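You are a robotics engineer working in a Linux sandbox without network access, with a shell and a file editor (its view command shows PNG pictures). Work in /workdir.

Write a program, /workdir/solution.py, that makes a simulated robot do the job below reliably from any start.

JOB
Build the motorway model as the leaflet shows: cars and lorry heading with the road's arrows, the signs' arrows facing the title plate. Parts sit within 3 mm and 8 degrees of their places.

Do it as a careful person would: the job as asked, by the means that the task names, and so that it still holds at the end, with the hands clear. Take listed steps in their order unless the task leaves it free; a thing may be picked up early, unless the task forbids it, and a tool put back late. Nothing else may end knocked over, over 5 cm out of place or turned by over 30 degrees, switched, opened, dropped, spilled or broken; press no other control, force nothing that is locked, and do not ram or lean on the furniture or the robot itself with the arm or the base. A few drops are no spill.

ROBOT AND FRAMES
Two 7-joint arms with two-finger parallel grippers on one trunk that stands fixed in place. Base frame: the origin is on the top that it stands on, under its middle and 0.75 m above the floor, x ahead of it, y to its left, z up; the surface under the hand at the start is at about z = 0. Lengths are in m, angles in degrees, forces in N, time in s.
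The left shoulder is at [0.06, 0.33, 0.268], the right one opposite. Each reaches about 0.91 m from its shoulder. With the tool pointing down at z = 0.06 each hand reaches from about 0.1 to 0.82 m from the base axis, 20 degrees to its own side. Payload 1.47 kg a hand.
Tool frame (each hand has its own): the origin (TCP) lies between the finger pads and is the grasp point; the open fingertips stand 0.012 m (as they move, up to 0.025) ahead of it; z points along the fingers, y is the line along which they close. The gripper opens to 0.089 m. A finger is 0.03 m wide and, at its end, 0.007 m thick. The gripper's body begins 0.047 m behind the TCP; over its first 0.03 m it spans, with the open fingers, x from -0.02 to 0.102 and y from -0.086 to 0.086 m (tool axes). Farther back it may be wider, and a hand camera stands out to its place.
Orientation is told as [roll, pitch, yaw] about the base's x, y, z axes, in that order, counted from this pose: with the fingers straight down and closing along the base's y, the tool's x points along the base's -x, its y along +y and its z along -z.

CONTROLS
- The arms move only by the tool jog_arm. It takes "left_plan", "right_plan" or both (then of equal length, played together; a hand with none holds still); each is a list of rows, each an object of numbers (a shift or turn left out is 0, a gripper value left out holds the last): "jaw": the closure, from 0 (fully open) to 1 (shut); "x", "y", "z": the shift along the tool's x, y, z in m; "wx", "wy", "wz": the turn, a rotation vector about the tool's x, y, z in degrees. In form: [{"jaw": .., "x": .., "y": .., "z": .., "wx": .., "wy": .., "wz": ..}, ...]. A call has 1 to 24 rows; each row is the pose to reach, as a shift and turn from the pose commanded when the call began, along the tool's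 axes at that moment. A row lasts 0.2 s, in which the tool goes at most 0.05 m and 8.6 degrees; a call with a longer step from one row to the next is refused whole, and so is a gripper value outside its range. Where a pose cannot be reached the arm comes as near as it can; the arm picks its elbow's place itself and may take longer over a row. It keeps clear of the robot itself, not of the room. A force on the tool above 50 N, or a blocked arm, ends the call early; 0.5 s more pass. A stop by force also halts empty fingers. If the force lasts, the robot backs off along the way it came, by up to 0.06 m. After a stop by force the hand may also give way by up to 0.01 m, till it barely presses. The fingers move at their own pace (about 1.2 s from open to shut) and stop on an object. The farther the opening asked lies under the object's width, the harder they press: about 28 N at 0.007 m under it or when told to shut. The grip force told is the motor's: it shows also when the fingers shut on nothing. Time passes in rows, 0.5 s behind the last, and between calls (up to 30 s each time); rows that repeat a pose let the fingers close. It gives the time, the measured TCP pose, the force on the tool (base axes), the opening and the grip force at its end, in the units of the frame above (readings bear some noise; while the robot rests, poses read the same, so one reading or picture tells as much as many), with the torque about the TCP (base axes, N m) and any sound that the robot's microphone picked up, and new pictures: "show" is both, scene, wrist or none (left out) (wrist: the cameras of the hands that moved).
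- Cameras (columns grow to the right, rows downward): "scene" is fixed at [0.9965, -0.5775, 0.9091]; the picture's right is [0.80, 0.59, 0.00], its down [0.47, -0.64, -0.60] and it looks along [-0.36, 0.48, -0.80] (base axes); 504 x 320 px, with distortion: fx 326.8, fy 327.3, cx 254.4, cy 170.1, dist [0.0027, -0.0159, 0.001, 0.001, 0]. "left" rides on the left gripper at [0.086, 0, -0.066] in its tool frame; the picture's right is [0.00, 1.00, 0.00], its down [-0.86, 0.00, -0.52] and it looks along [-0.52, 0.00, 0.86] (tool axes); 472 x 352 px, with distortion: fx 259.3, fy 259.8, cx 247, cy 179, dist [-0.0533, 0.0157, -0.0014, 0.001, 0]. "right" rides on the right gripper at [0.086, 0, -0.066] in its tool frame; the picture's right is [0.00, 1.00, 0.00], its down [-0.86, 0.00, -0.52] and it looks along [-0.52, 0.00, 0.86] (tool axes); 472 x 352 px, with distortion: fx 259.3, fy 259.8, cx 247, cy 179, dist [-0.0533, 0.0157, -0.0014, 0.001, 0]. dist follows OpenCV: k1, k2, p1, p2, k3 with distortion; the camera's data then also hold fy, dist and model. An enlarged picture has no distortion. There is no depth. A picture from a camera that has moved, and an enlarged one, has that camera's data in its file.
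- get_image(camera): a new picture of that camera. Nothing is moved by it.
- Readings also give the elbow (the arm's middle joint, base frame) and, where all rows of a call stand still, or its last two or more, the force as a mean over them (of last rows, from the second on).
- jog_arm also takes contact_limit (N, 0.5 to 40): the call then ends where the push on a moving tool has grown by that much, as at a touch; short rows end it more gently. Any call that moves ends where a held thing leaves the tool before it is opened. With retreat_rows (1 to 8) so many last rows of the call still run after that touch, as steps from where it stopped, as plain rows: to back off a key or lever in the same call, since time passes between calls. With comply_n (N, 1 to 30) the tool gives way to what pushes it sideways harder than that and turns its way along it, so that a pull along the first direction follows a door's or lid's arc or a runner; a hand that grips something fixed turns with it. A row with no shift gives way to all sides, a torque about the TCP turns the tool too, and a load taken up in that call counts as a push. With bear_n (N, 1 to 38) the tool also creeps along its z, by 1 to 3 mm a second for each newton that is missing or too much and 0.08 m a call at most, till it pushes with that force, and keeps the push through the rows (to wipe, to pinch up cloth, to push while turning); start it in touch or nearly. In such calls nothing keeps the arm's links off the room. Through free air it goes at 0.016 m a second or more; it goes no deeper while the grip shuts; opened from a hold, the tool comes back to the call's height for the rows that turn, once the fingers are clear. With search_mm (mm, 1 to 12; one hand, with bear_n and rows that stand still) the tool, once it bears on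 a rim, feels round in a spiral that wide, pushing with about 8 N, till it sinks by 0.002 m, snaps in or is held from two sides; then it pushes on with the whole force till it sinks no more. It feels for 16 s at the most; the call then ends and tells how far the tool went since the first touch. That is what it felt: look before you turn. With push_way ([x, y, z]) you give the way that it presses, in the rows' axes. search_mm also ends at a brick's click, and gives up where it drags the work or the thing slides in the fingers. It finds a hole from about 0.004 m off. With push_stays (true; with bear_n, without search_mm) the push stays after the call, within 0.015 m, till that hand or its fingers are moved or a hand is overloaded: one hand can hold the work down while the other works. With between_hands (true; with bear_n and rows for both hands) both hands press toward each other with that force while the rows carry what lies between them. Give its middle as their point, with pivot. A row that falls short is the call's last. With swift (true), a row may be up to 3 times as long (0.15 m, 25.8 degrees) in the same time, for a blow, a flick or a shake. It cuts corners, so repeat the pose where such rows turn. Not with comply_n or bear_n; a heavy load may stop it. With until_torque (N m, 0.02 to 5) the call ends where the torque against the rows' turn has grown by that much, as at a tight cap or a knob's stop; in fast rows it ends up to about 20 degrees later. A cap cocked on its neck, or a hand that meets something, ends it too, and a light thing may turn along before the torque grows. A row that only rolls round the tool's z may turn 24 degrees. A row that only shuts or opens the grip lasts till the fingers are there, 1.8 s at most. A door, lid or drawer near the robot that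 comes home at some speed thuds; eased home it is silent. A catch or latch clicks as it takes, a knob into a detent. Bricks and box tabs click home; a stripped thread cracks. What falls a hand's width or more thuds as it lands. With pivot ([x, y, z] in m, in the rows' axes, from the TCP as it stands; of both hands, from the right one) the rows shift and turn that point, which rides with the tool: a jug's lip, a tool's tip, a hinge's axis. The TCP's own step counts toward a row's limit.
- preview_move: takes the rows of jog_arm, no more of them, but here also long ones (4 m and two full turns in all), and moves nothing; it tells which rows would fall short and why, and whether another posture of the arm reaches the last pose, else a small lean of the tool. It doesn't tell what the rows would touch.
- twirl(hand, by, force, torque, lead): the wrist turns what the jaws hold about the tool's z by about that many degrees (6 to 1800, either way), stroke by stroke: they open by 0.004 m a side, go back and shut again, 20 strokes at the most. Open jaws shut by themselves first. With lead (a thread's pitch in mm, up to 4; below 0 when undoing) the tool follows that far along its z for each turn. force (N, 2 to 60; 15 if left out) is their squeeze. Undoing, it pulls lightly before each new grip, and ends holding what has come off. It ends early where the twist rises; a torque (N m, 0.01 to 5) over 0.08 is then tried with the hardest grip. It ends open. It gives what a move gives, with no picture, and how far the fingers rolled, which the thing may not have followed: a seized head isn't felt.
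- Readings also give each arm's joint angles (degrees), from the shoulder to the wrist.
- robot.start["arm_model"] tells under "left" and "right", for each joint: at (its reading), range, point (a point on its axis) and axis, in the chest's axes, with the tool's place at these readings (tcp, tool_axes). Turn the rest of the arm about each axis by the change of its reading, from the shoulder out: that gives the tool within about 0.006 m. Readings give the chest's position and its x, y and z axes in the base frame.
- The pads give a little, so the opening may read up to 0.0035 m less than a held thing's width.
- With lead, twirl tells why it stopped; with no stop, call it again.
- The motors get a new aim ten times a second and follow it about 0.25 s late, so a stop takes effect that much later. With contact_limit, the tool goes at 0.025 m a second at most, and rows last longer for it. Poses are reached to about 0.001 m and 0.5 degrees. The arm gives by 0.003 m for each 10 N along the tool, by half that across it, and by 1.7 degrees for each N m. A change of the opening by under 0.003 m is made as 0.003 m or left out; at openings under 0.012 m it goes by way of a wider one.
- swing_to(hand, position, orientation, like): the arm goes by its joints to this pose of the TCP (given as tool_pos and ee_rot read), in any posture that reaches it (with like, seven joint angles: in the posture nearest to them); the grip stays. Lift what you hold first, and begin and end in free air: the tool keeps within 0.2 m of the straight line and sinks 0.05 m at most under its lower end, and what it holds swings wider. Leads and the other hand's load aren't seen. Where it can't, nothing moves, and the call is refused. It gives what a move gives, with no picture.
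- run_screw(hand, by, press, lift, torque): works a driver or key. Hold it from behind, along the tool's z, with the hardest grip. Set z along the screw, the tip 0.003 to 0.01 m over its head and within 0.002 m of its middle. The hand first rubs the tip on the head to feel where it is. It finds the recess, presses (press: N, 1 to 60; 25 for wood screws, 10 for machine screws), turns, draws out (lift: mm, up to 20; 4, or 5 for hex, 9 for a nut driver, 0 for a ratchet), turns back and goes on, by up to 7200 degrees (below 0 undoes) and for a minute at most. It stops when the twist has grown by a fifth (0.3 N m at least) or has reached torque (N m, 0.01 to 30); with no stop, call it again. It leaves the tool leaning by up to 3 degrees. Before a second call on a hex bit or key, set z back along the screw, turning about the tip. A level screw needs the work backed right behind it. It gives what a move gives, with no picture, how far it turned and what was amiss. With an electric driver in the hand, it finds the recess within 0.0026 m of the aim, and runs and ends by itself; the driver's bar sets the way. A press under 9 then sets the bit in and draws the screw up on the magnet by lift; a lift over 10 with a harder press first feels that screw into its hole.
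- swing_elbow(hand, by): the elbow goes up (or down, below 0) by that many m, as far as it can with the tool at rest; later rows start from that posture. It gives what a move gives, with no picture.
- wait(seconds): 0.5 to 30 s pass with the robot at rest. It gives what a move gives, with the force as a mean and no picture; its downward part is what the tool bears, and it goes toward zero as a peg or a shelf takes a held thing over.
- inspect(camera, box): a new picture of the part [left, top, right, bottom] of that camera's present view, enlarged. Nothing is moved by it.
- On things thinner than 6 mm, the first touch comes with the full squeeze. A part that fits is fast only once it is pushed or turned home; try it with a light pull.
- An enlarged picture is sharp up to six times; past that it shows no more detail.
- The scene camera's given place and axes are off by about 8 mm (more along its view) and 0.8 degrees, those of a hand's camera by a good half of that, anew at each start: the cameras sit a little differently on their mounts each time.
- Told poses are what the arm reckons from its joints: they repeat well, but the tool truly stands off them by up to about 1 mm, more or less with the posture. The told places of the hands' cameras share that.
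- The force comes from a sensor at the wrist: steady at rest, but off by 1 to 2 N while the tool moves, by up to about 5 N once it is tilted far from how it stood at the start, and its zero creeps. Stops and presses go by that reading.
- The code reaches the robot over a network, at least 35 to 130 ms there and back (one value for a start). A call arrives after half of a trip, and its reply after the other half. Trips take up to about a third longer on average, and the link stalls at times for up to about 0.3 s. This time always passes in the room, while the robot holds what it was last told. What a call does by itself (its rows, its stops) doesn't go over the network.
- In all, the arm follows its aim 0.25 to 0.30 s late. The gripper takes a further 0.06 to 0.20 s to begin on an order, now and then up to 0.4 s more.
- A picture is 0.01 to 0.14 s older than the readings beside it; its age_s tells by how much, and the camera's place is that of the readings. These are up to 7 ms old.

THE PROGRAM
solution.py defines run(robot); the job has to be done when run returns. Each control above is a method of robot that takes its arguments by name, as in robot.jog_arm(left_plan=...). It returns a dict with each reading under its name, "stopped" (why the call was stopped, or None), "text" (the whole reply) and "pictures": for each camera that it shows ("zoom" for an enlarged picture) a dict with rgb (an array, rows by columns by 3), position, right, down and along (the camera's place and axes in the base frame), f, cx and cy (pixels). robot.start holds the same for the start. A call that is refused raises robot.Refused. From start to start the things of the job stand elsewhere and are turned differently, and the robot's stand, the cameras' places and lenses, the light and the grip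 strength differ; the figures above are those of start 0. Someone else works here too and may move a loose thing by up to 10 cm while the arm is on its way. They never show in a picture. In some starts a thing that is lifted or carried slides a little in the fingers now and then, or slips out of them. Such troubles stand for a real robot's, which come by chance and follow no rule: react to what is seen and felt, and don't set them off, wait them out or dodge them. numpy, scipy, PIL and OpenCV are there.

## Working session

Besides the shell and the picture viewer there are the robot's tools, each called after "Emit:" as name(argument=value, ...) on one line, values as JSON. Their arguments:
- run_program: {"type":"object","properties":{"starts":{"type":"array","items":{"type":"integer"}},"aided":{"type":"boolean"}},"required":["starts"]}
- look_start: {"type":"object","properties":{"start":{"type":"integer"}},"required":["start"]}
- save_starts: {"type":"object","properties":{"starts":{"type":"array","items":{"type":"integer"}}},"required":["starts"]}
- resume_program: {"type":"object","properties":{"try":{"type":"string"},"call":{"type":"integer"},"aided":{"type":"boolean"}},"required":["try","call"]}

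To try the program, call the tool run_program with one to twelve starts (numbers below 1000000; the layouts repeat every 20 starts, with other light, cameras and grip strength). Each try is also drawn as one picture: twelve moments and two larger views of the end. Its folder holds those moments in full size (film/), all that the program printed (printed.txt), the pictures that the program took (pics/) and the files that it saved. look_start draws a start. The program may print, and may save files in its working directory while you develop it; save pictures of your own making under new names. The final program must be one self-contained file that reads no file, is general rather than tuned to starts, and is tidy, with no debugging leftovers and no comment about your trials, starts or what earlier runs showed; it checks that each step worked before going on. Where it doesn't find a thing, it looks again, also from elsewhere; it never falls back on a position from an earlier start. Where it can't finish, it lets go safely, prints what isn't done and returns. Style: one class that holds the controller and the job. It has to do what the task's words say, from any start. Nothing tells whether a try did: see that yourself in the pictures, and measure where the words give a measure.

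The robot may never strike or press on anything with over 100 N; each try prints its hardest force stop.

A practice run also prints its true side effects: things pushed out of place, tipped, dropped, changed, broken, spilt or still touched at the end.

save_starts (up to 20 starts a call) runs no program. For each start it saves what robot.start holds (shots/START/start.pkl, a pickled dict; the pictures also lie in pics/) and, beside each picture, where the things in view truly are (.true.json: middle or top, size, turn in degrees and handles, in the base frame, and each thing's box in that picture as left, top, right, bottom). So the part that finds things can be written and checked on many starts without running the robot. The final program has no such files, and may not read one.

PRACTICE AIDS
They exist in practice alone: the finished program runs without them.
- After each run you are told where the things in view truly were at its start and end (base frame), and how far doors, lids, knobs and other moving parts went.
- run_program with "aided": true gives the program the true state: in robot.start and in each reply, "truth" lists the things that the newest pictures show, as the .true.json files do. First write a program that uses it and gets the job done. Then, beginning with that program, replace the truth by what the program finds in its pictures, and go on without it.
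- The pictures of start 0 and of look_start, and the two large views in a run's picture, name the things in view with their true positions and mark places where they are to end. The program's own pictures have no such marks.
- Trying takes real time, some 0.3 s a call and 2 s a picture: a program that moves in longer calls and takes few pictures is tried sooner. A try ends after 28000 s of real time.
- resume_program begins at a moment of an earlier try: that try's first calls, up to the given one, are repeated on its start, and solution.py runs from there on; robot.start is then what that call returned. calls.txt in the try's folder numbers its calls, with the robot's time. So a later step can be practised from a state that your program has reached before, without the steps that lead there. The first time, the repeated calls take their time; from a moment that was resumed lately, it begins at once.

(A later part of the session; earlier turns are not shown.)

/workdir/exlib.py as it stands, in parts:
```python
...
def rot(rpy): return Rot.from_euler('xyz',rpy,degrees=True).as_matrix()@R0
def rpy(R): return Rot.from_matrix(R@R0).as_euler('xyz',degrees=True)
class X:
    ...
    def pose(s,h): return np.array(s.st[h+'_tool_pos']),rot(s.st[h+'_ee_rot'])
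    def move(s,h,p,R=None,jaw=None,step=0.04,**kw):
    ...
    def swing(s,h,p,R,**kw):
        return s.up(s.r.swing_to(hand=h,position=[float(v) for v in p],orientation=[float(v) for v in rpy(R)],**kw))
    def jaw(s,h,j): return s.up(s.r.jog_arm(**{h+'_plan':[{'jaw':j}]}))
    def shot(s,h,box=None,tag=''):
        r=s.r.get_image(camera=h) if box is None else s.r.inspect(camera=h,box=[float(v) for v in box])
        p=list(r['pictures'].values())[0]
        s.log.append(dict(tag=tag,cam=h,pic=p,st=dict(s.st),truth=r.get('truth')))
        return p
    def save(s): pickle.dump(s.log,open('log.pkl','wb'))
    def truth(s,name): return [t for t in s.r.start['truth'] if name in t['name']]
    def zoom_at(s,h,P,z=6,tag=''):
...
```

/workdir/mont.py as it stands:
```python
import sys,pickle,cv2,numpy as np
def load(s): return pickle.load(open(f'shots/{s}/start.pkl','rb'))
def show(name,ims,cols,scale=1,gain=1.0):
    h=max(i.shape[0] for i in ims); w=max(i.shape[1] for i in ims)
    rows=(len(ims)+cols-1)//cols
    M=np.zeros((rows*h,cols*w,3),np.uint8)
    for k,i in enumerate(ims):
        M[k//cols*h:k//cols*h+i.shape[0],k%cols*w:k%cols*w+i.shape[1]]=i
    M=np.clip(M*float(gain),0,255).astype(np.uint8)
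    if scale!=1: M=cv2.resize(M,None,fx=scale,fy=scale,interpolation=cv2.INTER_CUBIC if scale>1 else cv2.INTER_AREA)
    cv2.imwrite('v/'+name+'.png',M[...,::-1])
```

Emit:
run_program(starts=[0], aided=true)

```text
start 0: the program ran to its end; ended at 7 s after 5 calls; force stops 0; side effects: none; picture: runs/004_start0/film.png
truly, at the start (base frame, m): model base middle [0.502, 0.0, 0.018], turned 90.0 degrees; model hedge middle [0.304, 0.236, 0.008], turned 168.0 degrees; model hedge middle [0.384, 0.233, 0.014], turned -176.0 degrees; model hedge middle [0.439, 0.329, 0.014], turned -170.0 degrees; white model car middle [0.61, 0.18, 0.014], turned -168.0 degrees; yellow model car middle [0.588, 0.327, 0.014], turned 30.0 degrees; red model car middle [0.705, 0.067, 0.009], turned 14.0 degrees; model lorry middle [0.459, 0.512, 0.018], turned 44.0 degrees; model container middle [0.709, 0.288, 0.012], turned -44.0 degrees; model tree middle [0.514, 0.334, 0.034], turned -160.0 degrees; model tree middle [0.624, 0.242, 0.034], turned 134.0 degrees; model tree middle [0.626, 0.567, 0.015], turned -168.0 degrees; gantry post middle [0.547, -0.51, 0.038], turned -109.0 degrees; model street lamp middle [0.597, -0.315, 0.051], turned 151.0 degrees; gantry post middle [0.54, -0.291, 0.044], turned -70.0 degrees; model street lamp middle [0.597, -0.39, 0.051], turned 169.0 degrees
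truly, at the end (base frame, m): model base middle [0.502, 0.0, 0.018], turned 90.0 degrees; model hedge middle [0.304, 0.236, 0.008], turned 168.0 degrees; model hedge middle [0.384, 0.233, 0.014], turned -176.0 degrees; model hedge middle [0.439, 0.329, 0.014], turned -170.0 degrees; white model car middle [0.61, 0.18, 0.014], turned -168.0 degrees; yellow model car middle [0.588, 0.327, 0.014], turned 30.0 degrees; red model car middle [0.705, 0.067, 0.009], turned 14.0 degrees; model lorry middle [0.459, 0.512, 0.018], turned 44.0 degrees; model container middle [0.709, 0.288, 0.012], turned -44.0 degrees; model tree middle [0.514, 0.334, 0.034], turned -160.0 degrees; model tree middle [0.624, 0.242, 0.034], turned 134.0 degrees; model tree middle [0.626, 0.567, 0.015], turned -168.0 degrees; gantry post middle [0.547, -0.51, 0.038], turned -109.0 degrees; model street lamp middle [0.597, -0.315, 0.051], turned 151.0 degrees; gantry post middle [0.54, -0.291, 0.044], turned -70.0 degrees; model street lamp middle [0.597, -0.39, 0.051], turned 169.0 degrees
/workdir/runs/004_start0 2 <class 'list'>
[{'name': 'model base', 'centre': [0.502, 0.0, 0.018], 'size': [0.26, 0.26, 0.024], 'yaw': 90.0, 'tilt': 0, 'foot_top_z': [0.006, 0.03]}, {'name': 'model hedge', 'centre': [0.304, 0.236, 0.008], 'size': [0.016, 0.056, 0.016], 'yaw': 168.0, 'tilt': 0, 'foot_top_z': [0.0, 0.016]}, {'name': 'model hedg
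t: 6.4
left_tool_pos: [0.3504, 0.4502, 0.3495]
left_ee_rot: [0.0, 0.0, 0.0]
left_ft_force: [-0.3, -0.1, 0.3]
left_moment: [0.03, -0.05, 0.0]
left_grip_width: 0.0889
left_gripper_force: 0.1
left_joint angles: [48.7, -52.4, -41.9, 123.3, -32.4, 99.1, -165.6]
left_elbow: [-0.0509, 0.5099, 0.4778]
right_tool_pos: [0.4501, -0.0198, 0.2703]
right_ee_rot: [0.0, -24.8, 179.9]
right_ft_force: [0.7, 0.5, -0.2]
right_moment: [-0.07, 0.11, 0.04]
right_grip_width: 0.0889
right_gripper_force: 0.0
right_joint angles: [46.3, 23.6, -19.0, 79.4, 18.9, 100.4, 27.2]
right_elbow: [0.1852, -0.2241, 0.5169]
chest position: [0.0, 0.0, 0.2678]
chest axes: [[1.0, 0.0, 0.0], [0.0, 1.0, 0.0], [0.0, 0.0, 1.0]]
8.976398229598999
16.614994287490845
30.871363401412964
```

```bash
cd /workdir; ls -l --time-style=full-iso -d shots/0 shots/1 shots/19 runs/* v/* mont.py exlib.py runs/004_start0/*; python3 -c "
from mont import *
import glob
show('a',[cv2.imread(f)[...,::-1] for f in sorted(glob.glob('runs/004_start0/pics/*.png'))[3:]],3,1.4,1.2)
"
```

```text
-rw-r--r-- 1 agent agent    2186 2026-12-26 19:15:40.624846475 +0000 exlib.py
-rw-r--r-- 1 agent agent     605 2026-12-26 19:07:52.579715313 +0000 mont.py
drwxr-xr-x 3 agent agent    4096 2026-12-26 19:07:25.195750840 +0000 runs/002_start1
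drwxr-xr-x 4 agent agent    4096 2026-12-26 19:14:44.543766897 +0000 runs/003_start7
drwxr-xr-x 4 agent agent    4096 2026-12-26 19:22:25.487783744 +0000 runs/004_start0
-rw-r--r-- 1 agent agent      83 1970-01-01 00:00:00.000000000 +0000 runs/004_start0/calls.txt
drwxr-xr-x 2 agent agent    4096 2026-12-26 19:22:25.479783744 +0000 runs/004_start0/film
-rw-r--r-- 1 agent agent 1033720 1970-01-01 00:00:00.000000000 +0000 runs/004_start0/film.png
-rw-r--r-- 1 agent agent 2988872 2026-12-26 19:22:17.019783435 +0000 runs/004_start0/log.pkl
drwxr-xr-x 2 agent agent    4096 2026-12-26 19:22:17.008532259 +0000 runs/004_start0/pics
-rw-r--r-- 1 agent agent    1090 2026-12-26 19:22:17.015783435 +0000 runs/004_start0/printed.txt
-rw-r--r-- 1 agent agent    2890 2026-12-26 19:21:45.143438228 +0000 runs/004_start0/solution.py
drwxr-xr-x 3 agent agent    4096 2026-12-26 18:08:21.427621318 +0000 shots/0
drwxr-xr-x 3 agent agent    4096 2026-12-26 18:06:55.155618164 +0000 shots/1
drwxr-xr-x 3 agent agent    4096 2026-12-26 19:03:12.347741598 +0000 shots/19
-rw-r--r-- 1 agent agent 3286555 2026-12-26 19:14:57.047767354 +0000 v/a.png
-rw-r--r-- 1 agent agent 4446080 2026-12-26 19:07:53.027751857 +0000 v/b.png
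```

View /workdir/v/a.png

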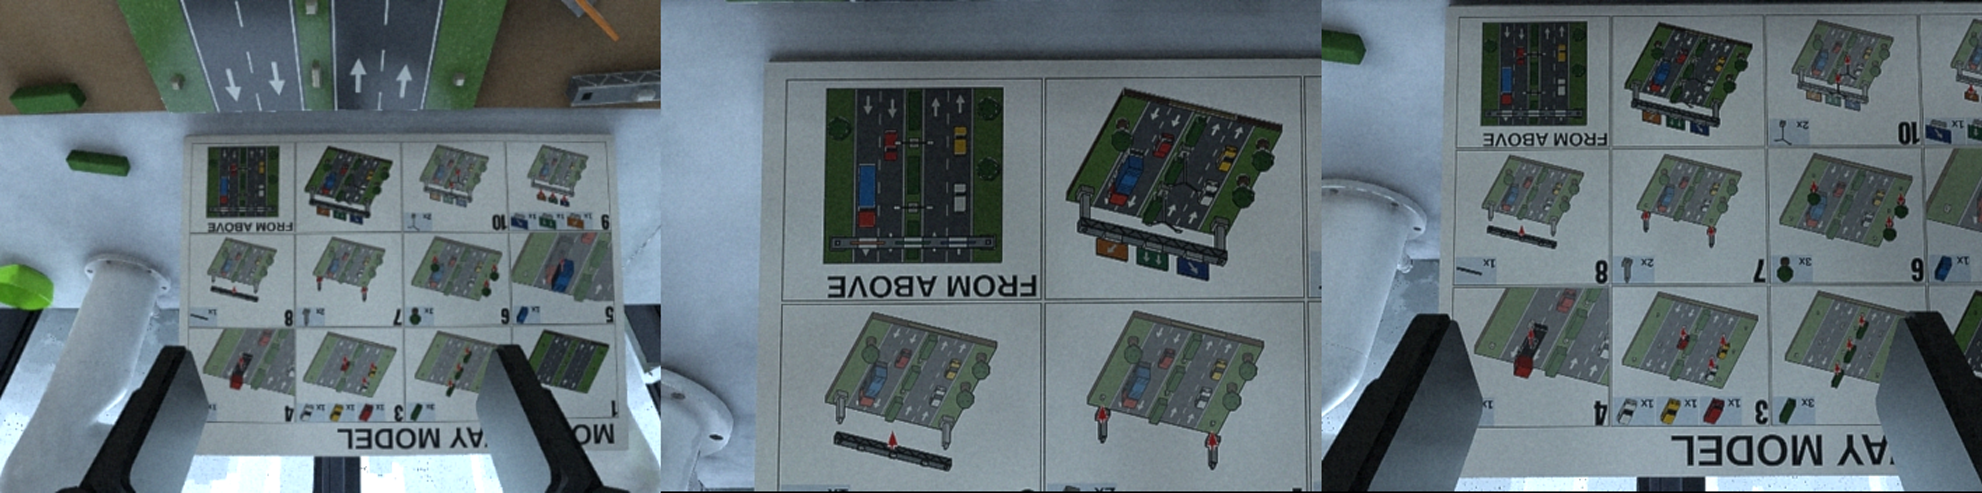

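```bash
cd /workdir; ls -ltr --time-style=full-iso -d shots/* | awk '{print $7,$9}' | cut -c1-8,19- | tr '\n' ' '; echo; ls -l --time-style=full-iso runs/003_start7/{solution.py,printed.txt}; ps aux | head -20; python3 -c "
import cv2,scipy,numpy; print(cv2.__version__,scipy.__version__,numpy.__version__)"; pip list 2>/dev/null | head -40; which gcc g++ cc; lscpu | grep -E 'Model name|Flags' | cut -c1-200
python3 -c "
from mont import *
ims=[]
for k in [2,7,3,9,0,12,13,14,15,16,17,18,19]:
    pass
show('b',[load(k)['pictures']['scene']['rgb'] for k in range(12,20)],4,1.0,1.4)
"
```

```text
18:06:55 shots/1 18:08:21 shots/0 18:12:48 shots/2 18:14:21 shots/3 18:19:34 shots/4 18:20:59 shots/5 18:26:14 shots/6 18:28:12 shots/7 18:33:24 shots/8 18:34:24 shots/9 18:39:44 shots/10 18:40:34 shots/11 18:43:51 shots/12 18:44:37 shots/13 18:51:14 shots/14 18:52:00 shots/15 18:55:16 shots/16 18:58:24 shots/17 18:58:39 shots/18 19:03:12 shots/19 
-rw-r--r-- 1 agent agent 2543 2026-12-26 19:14:35.495766567 +0000 runs/003_start7/printed.txt
-rw-r--r-- 1 agent agent  601 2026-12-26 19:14:05.260630859 +0000 runs/003_start7/solution.py
USER       PID %CPU %MEM    VSZ   RSS TTY      STAT START   TIME COMMAND
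root         1  0.1  0.3  64644 12600 ?        S<Ll 18:00   0:08 /process_api --firecracker-init --addr 0.0.0.0:2024 --max-ws-buffer-size 32768 --block-local-connections --log-vsock-port 5002 --control-vsock-port 5001 --listen-vsock-port 2024 --tcp-readiness-only --auth-required
root         2  0.0  0.0      0     0 ?        S    18:00   0:00 [kthreadd]
root         3  0.0  0.0      0     0 ?        S    18:00   0:00 [pool_workqueue_release]
root         4  0.0  0.0      0     0 ?        I<   18:00   0:00 [kworker/R-rcu_gp]
root         5  0.0  0.0      0     0 ?        I<   18:00   0:00 [kworker/R-sync_wq]
root         6  0.0  0.0      0     0 ?        I<   18:00   0:00 [kworker/R-kvfree_rcu_reclaim]
root         7  0.0  0.0      0     0 ?        I<   18:00   0:00 [kworker/R-slub_flushwq]
root         8  0.0  0.0      0     0 ?        I<   18:00   0:00 [kworker/R-netns]
root        10  0.0  0.0      0     0 ?        I<   18:00   0:00 [kworker/0:0H-kblockd]
root        13  0.0  0.0      0     0 ?        I<   18:00   0:00 [kworker/R-mm_percpu_wq]
root        14  0.0  0.0      0     0 ?        S    18:00   0:00 [ksoftirqd/0]
root        15  0.0  0.0      0     0 ?        I    18:00   0:00 [rcu_preempt]
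root        16  0.0  0.0      0     0 ?        S    18:00   0:00 [rcu_exp_par_gp_kthread_worker/0]
root        17  0.0  0.0      0     0 ?        S    18:00   0:00 [rcu_exp_gp_kthread_worker]
root        18  0.0  0.0      0     0 ?        S    18:00   0:00 [migration/0]
root        19  0.0  0.0      0     0 ?        I<   18:00   0:00 [kworker/R-vmap_drain]
root        20  0.0  0.0      0     0 ?        I<   18:00   0:00 [kworker/R-vmap_drain_helpers]
root        21  0.0  0.0      0     0 ?        S    18:00   0:00 [cpuhp/0]
root        22  0.0  0.0      0     0 ?        S    18:00   0:00 [cpuhp/1]
4.12.0 1.16.1 2.3.5which: no gcc in (/usr/local/sbin:/usr/local/bin:/usr/sbin:/usr/bin:/sbin:/bin)
which: no g++ in (/usr/local/sbin:/usr/local/bin:/usr/sbin:/usr/bin:/sbin:/bin)
which: no cc in (/usr/local/sbin:/usr/local/bin:/usr/sbin:/usr/bin:/sbin:/bin)
bash: lscpu: command not found
```

View /workdir/v/b.png

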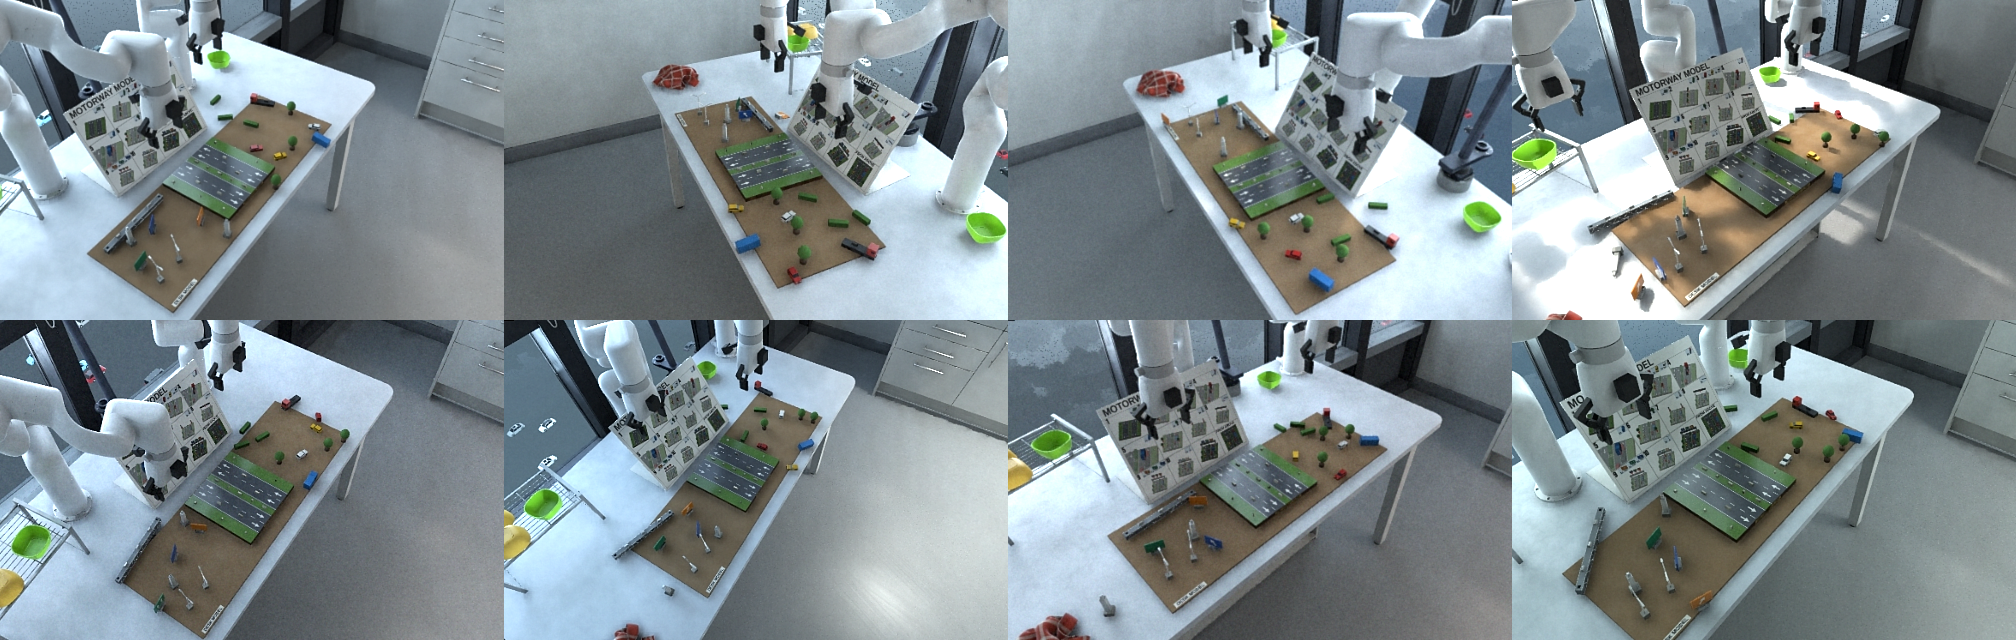

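```bash
cd /workdir
cat > geo.py <<'E'
import numpy as np, cv2, pickle
def ray(p,uv):
    uv=np.array(uv,float).reshape(-1,1,2)
    K=np.array([[p['f'],0,p['cx']],[0,p.get('fy',p['f']),p['cy']],[0,0,1]])
    n=cv2.undistortPoints(uv,K,np.array(p.get('dist',np.zeros(5)),float)).reshape(-1,2)
    return n[:,:1]*p['right']+n[:,1:]*p['down']+p['along']
def onz(p,uv,z):
    d=ray(p,uv); return p['position']+d*((z-p['position'][2])/d[:,2])[:,None]
def tri(obs):
    A=0;b=0
    for p,uv in obs:
        d=ray(p,uv)[0]; d/=np.linalg.norm(d); M=np.eye(3)-np.outer(d,d); A=A+M; b=b+M@p['position']
    return np.linalg.solve(A,b)
E
python3 -c "
from geo import *; from mont import *
np.set_printoptions(precision=3,suppress=True)
L=pickle.load(open('runs/004_start0/log.pkl','rb')); p=L[0]['pic']; s=load(0)['pictures']
print(onz(p,np.array([[186,137],[610,135]])/1.4,0.003))
print(tri([(p,np.array([628,448])/1.4),(s['scene'],np.array([90,124])/1.2)]), tri([(p,np.array([610,135])/1.4),(s['scene'],np.array([180,212])/1.2)]))
r=s['right']
print('beam',onz(r,np.array([[146,186],[460,152]])/2,0.02))
print('signs',onz(r,np.array([[278,248],[240,325],[520,245]])/2,0.01))
print('mat',onz(r,np.array([[143,115],[253,464]])/2,0.006),onz(s['left'],np.array([[1824-944,178],[1715-944,482]])/2,0.006))
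show('a',[load(k)['pictures']['right']['rgb'] for k in [3,15]],2,2,1.3)
"
```

```text
[[ 0.325  0.14   0.003]
 [ 0.328 -0.282  0.003]]
[ 0.145 -0.305  0.265] [ 0.336 -0.269  0.019]
beam [[ 0.412 -0.444  0.02 ]
 [ 0.392 -0.221  0.02 ]]
signs [[ 0.462 -0.363  0.01 ]
 [ 0.528 -0.409  0.01 ]
 [ 0.46  -0.179  0.01 ]]
mat [[ 0.368 -0.44   0.006]
 [ 0.685 -0.439  0.006]] [[0.362 0.438 0.006]
 [0.68  0.441 0.006]]
```

View /workdir/v/a.png

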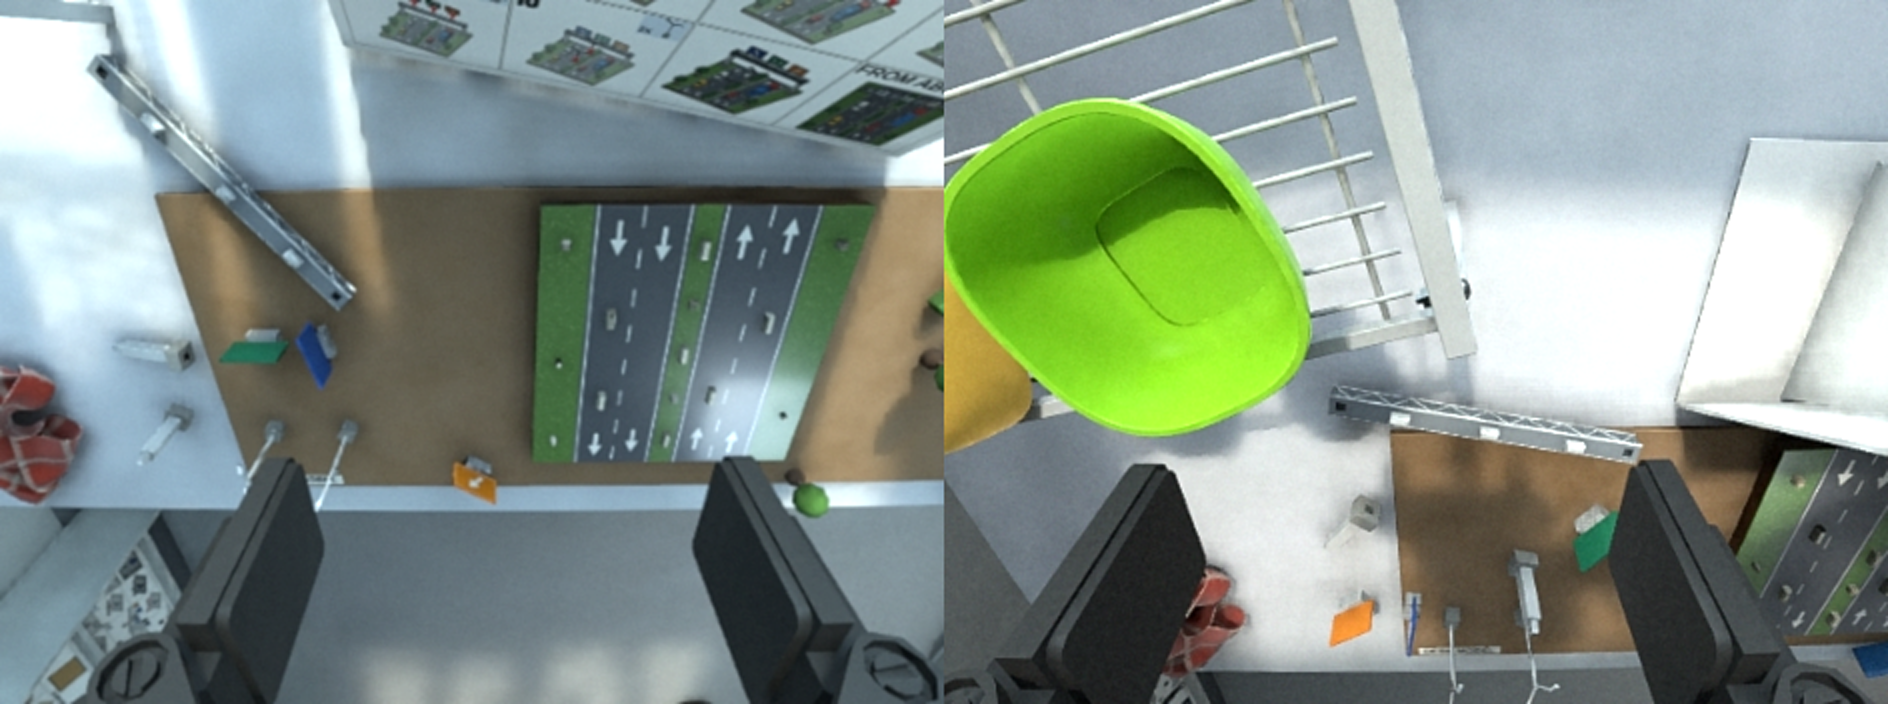

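```bash
cd /workdir; cat >> exlib.py <<'E'
def axrot(a,t):
    K=np.array([[0,-a[2],a[1]],[a[2],0,-a[0]],[-a[1],a[0],0]])
    return np.eye(3)+np.sin(t)[:,None,None]*K+(1-np.cos(t))[:,None,None]*(K@K)
class Arm:
    def __init__(s,start,h):
        m=start['arm_model'][h]; C=np.array(start['chest axes']).T; c=np.array(start['chest position'])
        s.at=np.radians(m['at']); s.lim=np.radians(m['range']); s.pt=np.array(m['point'])+[0,0,c[2]]
        s.ax=np.array(m['axis']); s.ax/=np.linalg.norm(s.ax,axis=1)[:,None]
        s.tcp=np.array(m['tcp'])+[0,0,c[2]]; s.R=np.array(m['tool_axes']).T; s.h=h
    def fk(s,q):
        q=np.atleast_2d(q); R=np.tile(np.eye(3),(len(q),1,1)); t=np.zeros((len(q),3)); P=[];A=[]
        for i in range(7):
            P.append(R@s.pt[i]+t); A.append(R@s.ax[i])
            Rn=R@axrot(s.ax[i],q[:,i]-s.at[i]); t=P[-1]-Rn@s.pt[i]; R=Rn
        return R@s.tcp+t,R@s.R,np.stack(P,1),np.stack(A,1)
    def ik(s,p,R):
        az=np.arctan2(p[1]-s.pt[0][1],p[0]-s.pt[0][0])
        q=np.array([[az*s.ax[0][2],0.2,0,1.5,0,1.3,t] for t in (-2,0,2)])
        for it in range(60):
            pp,RR,P,A=s.fk(q)
            e=np.c_[p-pp,0.3*Rot.from_matrix(R@RR.transpose(0,2,1)).as_rotvec()]
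            J=np.concatenate([np.cross(A,pp[:,None]-P),0.3*A],2).transpose(0,2,1); J[:,:,2]=0
            dq=(J.transpose(0,2,1)@np.linalg.solve(J@J.transpose(0,2,1)+1e-4*np.eye(6),e[...,None]))[...,0]
            q=np.clip(q+np.clip(dq,-.4,.4),s.lim[:,0]+.05,s.lim[:,1]-.05)
        k=np.argmin(np.linalg.norm(e,axis=1)+1e-5*abs(q[:,6]))
        return q[k],np.linalg.norm(e[k])
def viewpose(P,e,a,dist,pitch=0):
    e,ar=np.radians(e),np.radians(a)
    C=np.array(P)+dist*np.array([-np.sin(e)*np.cos(ar),-np.sin(e)*np.sin(ar),np.cos(e)])
    R=rot([0,pitch,a]); return C-R@[0.086,0,-0.066],R
def go(x,h,p,R):
    arm=Arm(x.r.start,h); q,err=arm.ik(np.array(p),R)
    if err>0.002: print('unreachable',h,np.round(p,3),np.round(rpy(R))); return False
    t0=time.time(); T0=x.st['t']; q0=x.st[h+'_joint angles']
    try: r=x.swing(h,p,R,like=[float(v) for v in np.degrees(q)])
    except x.r.Refused as ex: print('refused',ex); return False
    print(h,'dq %.0f'%np.abs(np.degrees(q)-q0).max(),'T %.1f real %.1f'%(x.st['t']-T0,time.time()-t0),'qerr',np.round(np.array(x.st[h+'_joint angles'])-np.degrees(q)),'perr',np.round(1000*(x.pose(h)[0]-p),1),r['stopped'])
    return True
def view(x,h,P,e,a,dist,z,tag,pitch=0):
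    p,R=viewpose(P,e,a,dist,pitch)
    if go(x,h,p,R):
        t0=time.time()
        if z>1: x.zoom_at(h,P,z,tag)
        else: x.shot(h,None,tag)
        print('  pic',tag,'%.1f'%(time.time()-t0)); return True
E
cat > ex2.py <<'E'
def run(robot):
    x=X(robot); T=robot.start['truth']
    first=any(abs(t['centre'][0]-0.304)<0.002 for t in x.truth('hedge'))
    B=np.array([0.502,0,0.022])
    try:
        if first:
            h='left'; go(x,'right',[0.4,-0.45,0.33],rot([0,0,-20]))
            for e,a,d,z in [(25,0,.33,1.3),(25,-90,.33,1.3),(25,-170,.33,1.3),(25,90,.33,1.3),(50,-45,.33,1.3)]: view(x,h,B,e,a,d,z,'base')
            view(x,h,B+[.1,0,0],55,-170,.3,2.5,'plate')
            for nm,P,vs in [('white',[.61,.18,.014],[(3,12,.22,6),(58,12,.27,6),(58,102,.27,6),(58,-78,.27,6)]),
                ('red',[.705,.067,.009],[(3,-40,.22,6),(58,14,.3,6)]),
                ('cont',[.709,.288,.012],[(12,0,.22,4),(58,-44,.27,5),(55,46,.27,6)]),
                ('tree',[.514,.334,.034],[(60,0,.27,5),(3,0,.25,6)]),
                ('lytree',[.626,.567,.015],[(3,20,.22,5),(58,-20,.27,5),(58,-90,.27,6)]),
                ('lorry',[.459,.512,.018],[(3,44,.22,3.3),(58,44,.27,4),(58,-46,.27,5),(58,134,.27,5),(58,-136,.27,4)]),
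                ('hedge',[.439,.329,.014],[(3,10,.22,5),(58,-35,.27,5)])]:
                for e,a,d,z in vs: view(x,h,P,e,a,d,z,nm)
            for P in [[.40,.25,0],[.6,.25,0],[.52,.47,0]]: view(x,h,P,15,0,.36,1.3,'survey',20)
            go(x,h,[0.45,0.35,0.3],rot([0,0,0]))
            h='right'
            for e,a,d,z in [(25,0,.33,1.3),(25,90,.33,1.3),(25,170,.33,1.3),(25,-90,.33,1.3)]: view(x,h,B,e,a,d,z,'base')
            for nm,P,vs in [('beamA',[.411,-.42,.014],[(3,5,.22,4),(58,170,.27,4.5),(55,95,.27,5)]),('beamB',[.402,-.332,.014],[(3,5,.3,1.8),(55,170,.3,1.8)]),
                ('orange',[.46,-.179,.025],[(3,0,.24,5),(58,-45,.3,5),(58,45,.3,5),(58,135,.3,5)]),('green',[.462,-.363,.025],[(55,110,.32,5),(55,-70,.32,5)]),('blue',[.528,-.409,.025],[(55,110,.32,5),(55,-70,.32,5)])]:
                for e,a,d,z in vs: view(x,h,P,e,a,d,z,nm)
        else:
            h='right'; go(x,'left',[0.4,0.45,0.33],rot([0,0,20]))
            for e,a,d,z in [(25,0,.33,1.3),(25,90,.33,1.3),(25,170,.33,1.3),(25,-90,.33,1.3),(50,45,.33,1.3)]: view(x,h,B,e,a,d,z,'base')
            for P in [[.44,-.065,.022],[.565,-.065,.022],[.565,.065,.022],[.44,.065,.022]]: view(x,h,P,10,0,.25,2.3,'basetop')
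            for P in [[.41,-.11,.026],[.43,0,.026],[.54,0,.026],[.58,-.09,.026],[.48,.07,.026]]: view(x,h,P,58,70,.22,5,'peg')
            for nm,P,vs in [('post',[.585,-.492,.038],[(3,-27,.25,6),(58,-27,.3,4.5),(58,63,.3,4.5)]),('lypost',[.506,-.492,.009],[(3,-6,.22,4),(58,-96,.3,6)]),
                ('lamp',[.597,-.315,.051],[(3,-29,.27,5),(58,61,.3,4),(58,-29,.3,4),(58,151,.3,4)])]:
                for e,a,d,z in vs: view(x,h,P,e,a,d,z,nm)
            for P in [[.40,-.25,0],[.6,-.25,0],[.42,-.45,0],[.6,-.45,0]]: view(x,h,P,15,0,.36,1.3,'survey',20)
            view(x,h,[.25,0,.1],45,170,.4,1,'leaflet')
            go(x,h,[.45,-.2,.2],rot([0,0,0]))
            for j in [0,0.5,0.8,1]:
                x.jaw(h,j); print(j,x.st['right_grip_width'],x.st['t'])
            x.jaw(h,0.75)
            for a,l in [(0,'side'),(90,'front')]:
                go(x,h,[.45,-.15,.2],rot([0,0,a]))
                go(x,'left',[.45,0.14,.25],rot([0,-45,-90])); x.shot('left',None,'grip'+l)
                x.log[-1]['other']=x.pose('right'); x.zoom_at('left',[.45,-.15,.22],3,'grip'+l)
            x.jaw(h,0); x.zoom_at('left',[.45,-.15,.22],2.5,'gripopen')
            go(x,'left',[0.4,0.45,0.33],rot([0,0,20]))
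            go(x,h,[.5,-.22,.15],rot([0,0,90])); x.move(h,[.5,-.22,.045])
            for j in [0,0.4,0.6,0.8,0.9]:
                x.jaw(h,j); t0=time.time(); T0=x.st['t']
                r=x.move(h,[.5,-.22,.01],step=0.003,contact_limit=2.0); print('touch',j,x.st['right_grip_width'],x.st['right_tool_pos'],x.st['right_ft_force'],r['stopped'],x.st['t']-T0,time.time()-t0)
                x.move(h,[.5,-.22,.045])
            print(r['text']); x.shot(h,None,'fingers')
            x.move(h,[.5,-.22,.15])
    finally: x.save()
E
cat exlib.py ex2.py > solution.py; python3 - <<'E'
import pickle,numpy as np
exec(open('/workdir/solution.py').read())
class Fake:
    class Refused(Exception): pass
    def __init__(s,k):
        import json
        s.start=pickle.load(open(f'/workdir/shots/{k}/start.pkl','rb')); s.start['truth']=json.load(open(f'/workdir/shots/{k}/pics/000_scene.true.json'))['things']; s.q={h:np.radians(s.start[h+'_joint angles']) for h in ('left','right')}
    def swing_to(s,hand,position,orientation,like):
        a=Arm(s.start,hand); q=np.radians(like); p,R,_,_=a.fk(np.linspace(s.q[hand],q,20)); s.q[hand]=q
        pts=np.concatenate([p+R@v for v in np.array([[0,0,.02],[.11,0,-.047],[0,.086,-.047],[0,-.086,-.047]])])
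        leaf=pts[(abs(pts[:,1]+.05)<.28)&(pts[:,2]<.29)]
        m=(leaf[:,0]-(.36-leaf[:,2]*.6)).min() if len(leaf) else 1
        if pts[:,2].min()<.105 or m<0.03: print('   !!! zmin %.3f leaf %.3f'%(pts[:,2].min(),m),np.round(position,3),np.round(orientation))
        return {hand+'_tool_pos':position,hand+'_ee_rot':orientation,hand+'_joint angles':like,'stopped':None}
    def jog_arm(s,**k): return {'stopped':None,'text':''}
    def inspect(s,**k): return {'pictures':{'z':0}}
    get_image=inspect
import os,io,contextlib; os.chdir('/tmp')
for k in (0,3):
    f=io.StringIO()
    with contextlib.redirect_stdout(f): run(Fake(k))
    L=f.getvalue().splitlines(); print(k,sum('pic' in l for l in L)); print('\n'.join(l for l in L if '!!!' in l or 'unre' in l))
E
```

```text
0 40
unreachable right [ 0.4  -0.45  0.33] [  0.   0. -20.]
unreachable left [0.759 0.028 0.128] [   0.    0. -170.]
   !!! zmin 0.071 leaf 0.085 [0.47  0.15  0.091] [ 0.  0. 12.]
   !!! zmin 0.071 leaf 0.085 [0.64  0.04  0.091] [  0.   0. 102.]
   !!! zmin 0.071 leaf 0.278 [0.58  0.32  0.091] [  0.   0. -78.]
unreachable left [0.762 0.019 0.163] [  0.   0. -40.]
   !!! zmin 0.071 leaf 0.164 [0.542 0.026 0.102] [ 0.  0. 14.]
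unreachable left [0.749 0.288 0.161] [0. 0. 0.]
   !!! zmin 0.069 leaf 0.164 [0.606 0.387 0.089] [  0.   0. -44.]
   !!! zmin 0.069 leaf 0.260 [0.615 0.191 0.101] [ 0.  0. 46.]
unreachable left [0.366 0.334 0.103] [0. 0. 0.]
unreachable left [0.587 0.334 0.218] [0. 0. 0.]
unreachable left [0.696 0.592 0.169] [ 0.  0. 20.]
   !!! zmin 0.072 leaf 0.267 [0.492 0.616 0.092] [  0.   0. -20.]
   !!! zmin 0.072 leaf 1.000 [0.626 0.71  0.092] [  0.   0. -90.]
   !!! zmin 0.072 leaf 1.000 [0.513 0.564 0.172] [ 0.  0. 44.]
   !!! zmin 0.075 leaf 1.000 [0.356 0.413 0.095] [ 0.  0. 44.]
   !!! zmin 0.075 leaf 1.000 [0.36  0.615 0.095] [  0.   0. -46.]
   !!! zmin 0.075 leaf 1.000 [0.558 0.409 0.095] [  0.   0. 134.]
   !!! zmin 0.075 leaf 1.000 [0.562 0.611 0.095] [   0.    0. -136.]
   !!! zmin 0.075 leaf 1.000 [0.512 0.342 0.168] [ 0.  0. 10.]
   !!! zmin 0.071 leaf 1.000 [0.322 0.411 0.091] [  0.   0. -35.]
   !!! zmin 0.071 leaf 0.152 [0.365 0.25  0.256] [ 0. 20.  0.]
unreachable left [0.45 0.35 0.3 ] [0. 0. 0.]
   !!! zmin 0.071 leaf 0.247 [ 0.552 -0.445  0.091] [  0.   0. 170.]
   !!! zmin 0.071 leaf 1.000 [ 0.423 -0.555  0.103] [ 0.  0. 95.]
unreachable right [ 0.472 -0.326  0.248] [0. 0. 5.]
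   !!! zmin 0.083 leaf 0.314 [ 0.559 -0.36   0.12 ] [  0.   0. 170.]
   !!! zmin 0.100 leaf 0.211 [ 0.533 -0.179  0.199] [0. 0. 0.]
   !!! zmin 0.098 leaf 0.002 [ 0.341 -0.06   0.118] [  0.   0. -45.]
   !!! zmin 0.098 leaf 0.002 [ 0.341 -0.298  0.118] [ 0.  0. 45.]
   !!! zmin 0.098 leaf 0.019 [ 0.579 -0.298  0.118] [  0.   0. 135.]
   !!! zmin 0.098 leaf 0.278 [ 0.522 -0.529  0.143] [  0.   0. 110.]Traceback (most recent call last):
  File "<stdin>", line 21, in <module>
  File "<string>", line 135, in run
TypeError: 'NoneType' object is not subscriptable
```

```bash
cd /workdir; python3 - <<'E'
s=open('exlib.py').read()
s=s.replace("""    p,R=viewpose(P,e,a,dist,pitch)
    if go(x,h,p,R):""","""    arm=Arm(x.r.start,h)
    for da,dp in [(0,0),(-14,0),(14,0),(0,-15),(180,0),(150,0)]:
        if abs(da)>90 and e>20: continue
        d=dist
        while True:
            p,R=viewpose(P,e,a+da,d,pitch+dp)
            if p[2]>(0.128 if P[1]<-0.15 else 0.098): break
            d+=0.005
        if arm.ik(p,R)[1]<0.001: break
    if go(x,h,p,R):""")
open('exlib.py','w').write(s)
s=open('ex2.py').read()
s=s.replace("[0.4,-0.45,0.33],rot([0,0,-20])","[0.4,-0.45,0.33],rot([0,0,20])").replace("[0.4,0.45,0.33],rot([0,0,20])","[0.4,0.45,0.33],rot([0,0,-20])").replace("[0.45,0.35,0.3],rot([0,0,0])","[0.45,0.45,0.3],rot([0,0,-10])")
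s=s.replace("(58,-45,.3,5),(58,45,.3,5),(58,135,.3,5)","(50,45,.3,5),(58,135,.3,5),(55,-135,.3,5)").replace("view(x,h,B+[.1,0,0],55,-170,.3,2.5,'plate')","view(x,h,B+[.13,0,-.005],50,-125,.28,3,'plate')")
s=s.replace("(58,-35,.27,5)","(58,-125,.27,5)").replace("(58,44,.27,4),(58,-46,.27,5)","(58,44,.27,4),(55,-46,.27,5)")
open('ex2.py','w').write(s)
E
cat exlib.py ex2.py > solution.py; cat > fake.py <<'E'
import pickle,numpy as np
exec(open('/workdir/solution.py').read())
class Fake:
    class Refused(Exception): pass
    def __init__(s,k):
        import json
        s.start=pickle.load(open(f'/workdir/shots/{k}/start.pkl','rb')); s.start['truth']=json.load(open(f'/workdir/shots/{k}/pics/000_scene.true.json'))['things']; s.q={h:np.radians(s.start[h+'_joint angles']) for h in ('left','right')}
    def swing_to(s,hand,position,orientation,like):
        a=Arm(s.start,hand); q=np.radians(like); p,R,_,_=a.fk(np.linspace(s.q[hand],q,20)); s.q[hand]=q
        pts=np.concatenate([p+R@v for v in np.array([[0,0,.02],[.11,0,-.047],[0,.086,-.047],[0,-.086,-.047]])])
        leaf=pts[(abs(pts[:,1]+.05)<.28)&(pts[:,2]<.29)]
        m=(leaf[:,0]-(.36-leaf[:,2]*.6)).min() if len(leaf) else 1
        if pts[:,2].min()<(.102 if hand=='right' else 0.07) or m<0.03: print('   !!! zmin %.3f leaf %.3f'%(pts[:,2].min(),m),np.round(position,3),np.round(orientation))
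        return {hand+'_tool_pos':position,hand+'_ee_rot':orientation,hand+'_joint angles':like,'stopped':None}
    def jog_arm(s,**k): return {'stopped':'x','text':''}
    def inspect(s,**k): return {'pictures':{'z':0}}
    get_image=inspect
import os,io,contextlib; os.chdir('/tmp')
for k in (0,3):
    f=io.StringIO()
    with contextlib.redirect_stdout(f): run(Fake(k))
    L=f.getvalue().splitlines(); print(k,sum('pic' in l for l in L)); print('\n'.join(l for l in L if '!!!' in l or 'unre' in l))
E
python3 fake.py
```

```text
0 47

3 28
   !!! zmin 0.080 leaf 0.010 [ 0.363 -0.24   0.1  ] [ 0.  0. 70.]
   !!! zmin 0.080 leaf 0.010 [ 0.383 -0.13   0.1  ] [ 0.  0. 70.]
   !!! zmin 0.080 leaf 0.030 [ 0.493 -0.13   0.1  ] [ 0.  0. 70.]
   !!! zmin 0.080 leaf 0.140 [ 0.533 -0.22   0.1  ] [ 0.  0. 70.]
   !!! zmin 0.080 leaf 0.080 [ 0.433 -0.06   0.1  ] [ 0.  0. 70.]
   !!! zmin 0.080 leaf 0.080 [ 0.65  -0.525  0.222] [  0.   0. -27.]
```

```bash
cd /workdir; sed -i "s/view(x,h,P,58,70,.22,5,'peg')/view(x,h,P,57,105,.24,5,'peg')/" ex2.py; cat exlib.py ex2.py > solution.py; python3 fake.py
```

```text
0 47

3 28
   !!! zmin 0.079 leaf 0.088 [ 0.443 -0.234  0.099] [  0.   0. 105.]
   !!! zmin 0.079 leaf 0.088 [ 0.463 -0.124  0.099] [  0.   0. 105.]
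   !!! zmin 0.079 leaf 0.108 [ 0.573 -0.124  0.099] [  0.   0. 105.]
   !!! zmin 0.079 leaf 0.218 [ 0.613 -0.214  0.099] [  0.   0. 105.]
   !!! zmin 0.079 leaf 0.158 [ 0.513 -0.054  0.099] [  0.   0. 105.]
   !!! zmin 0.079 leaf 0.158 [ 0.65  -0.525  0.222] [  0.   0. -27.]
```

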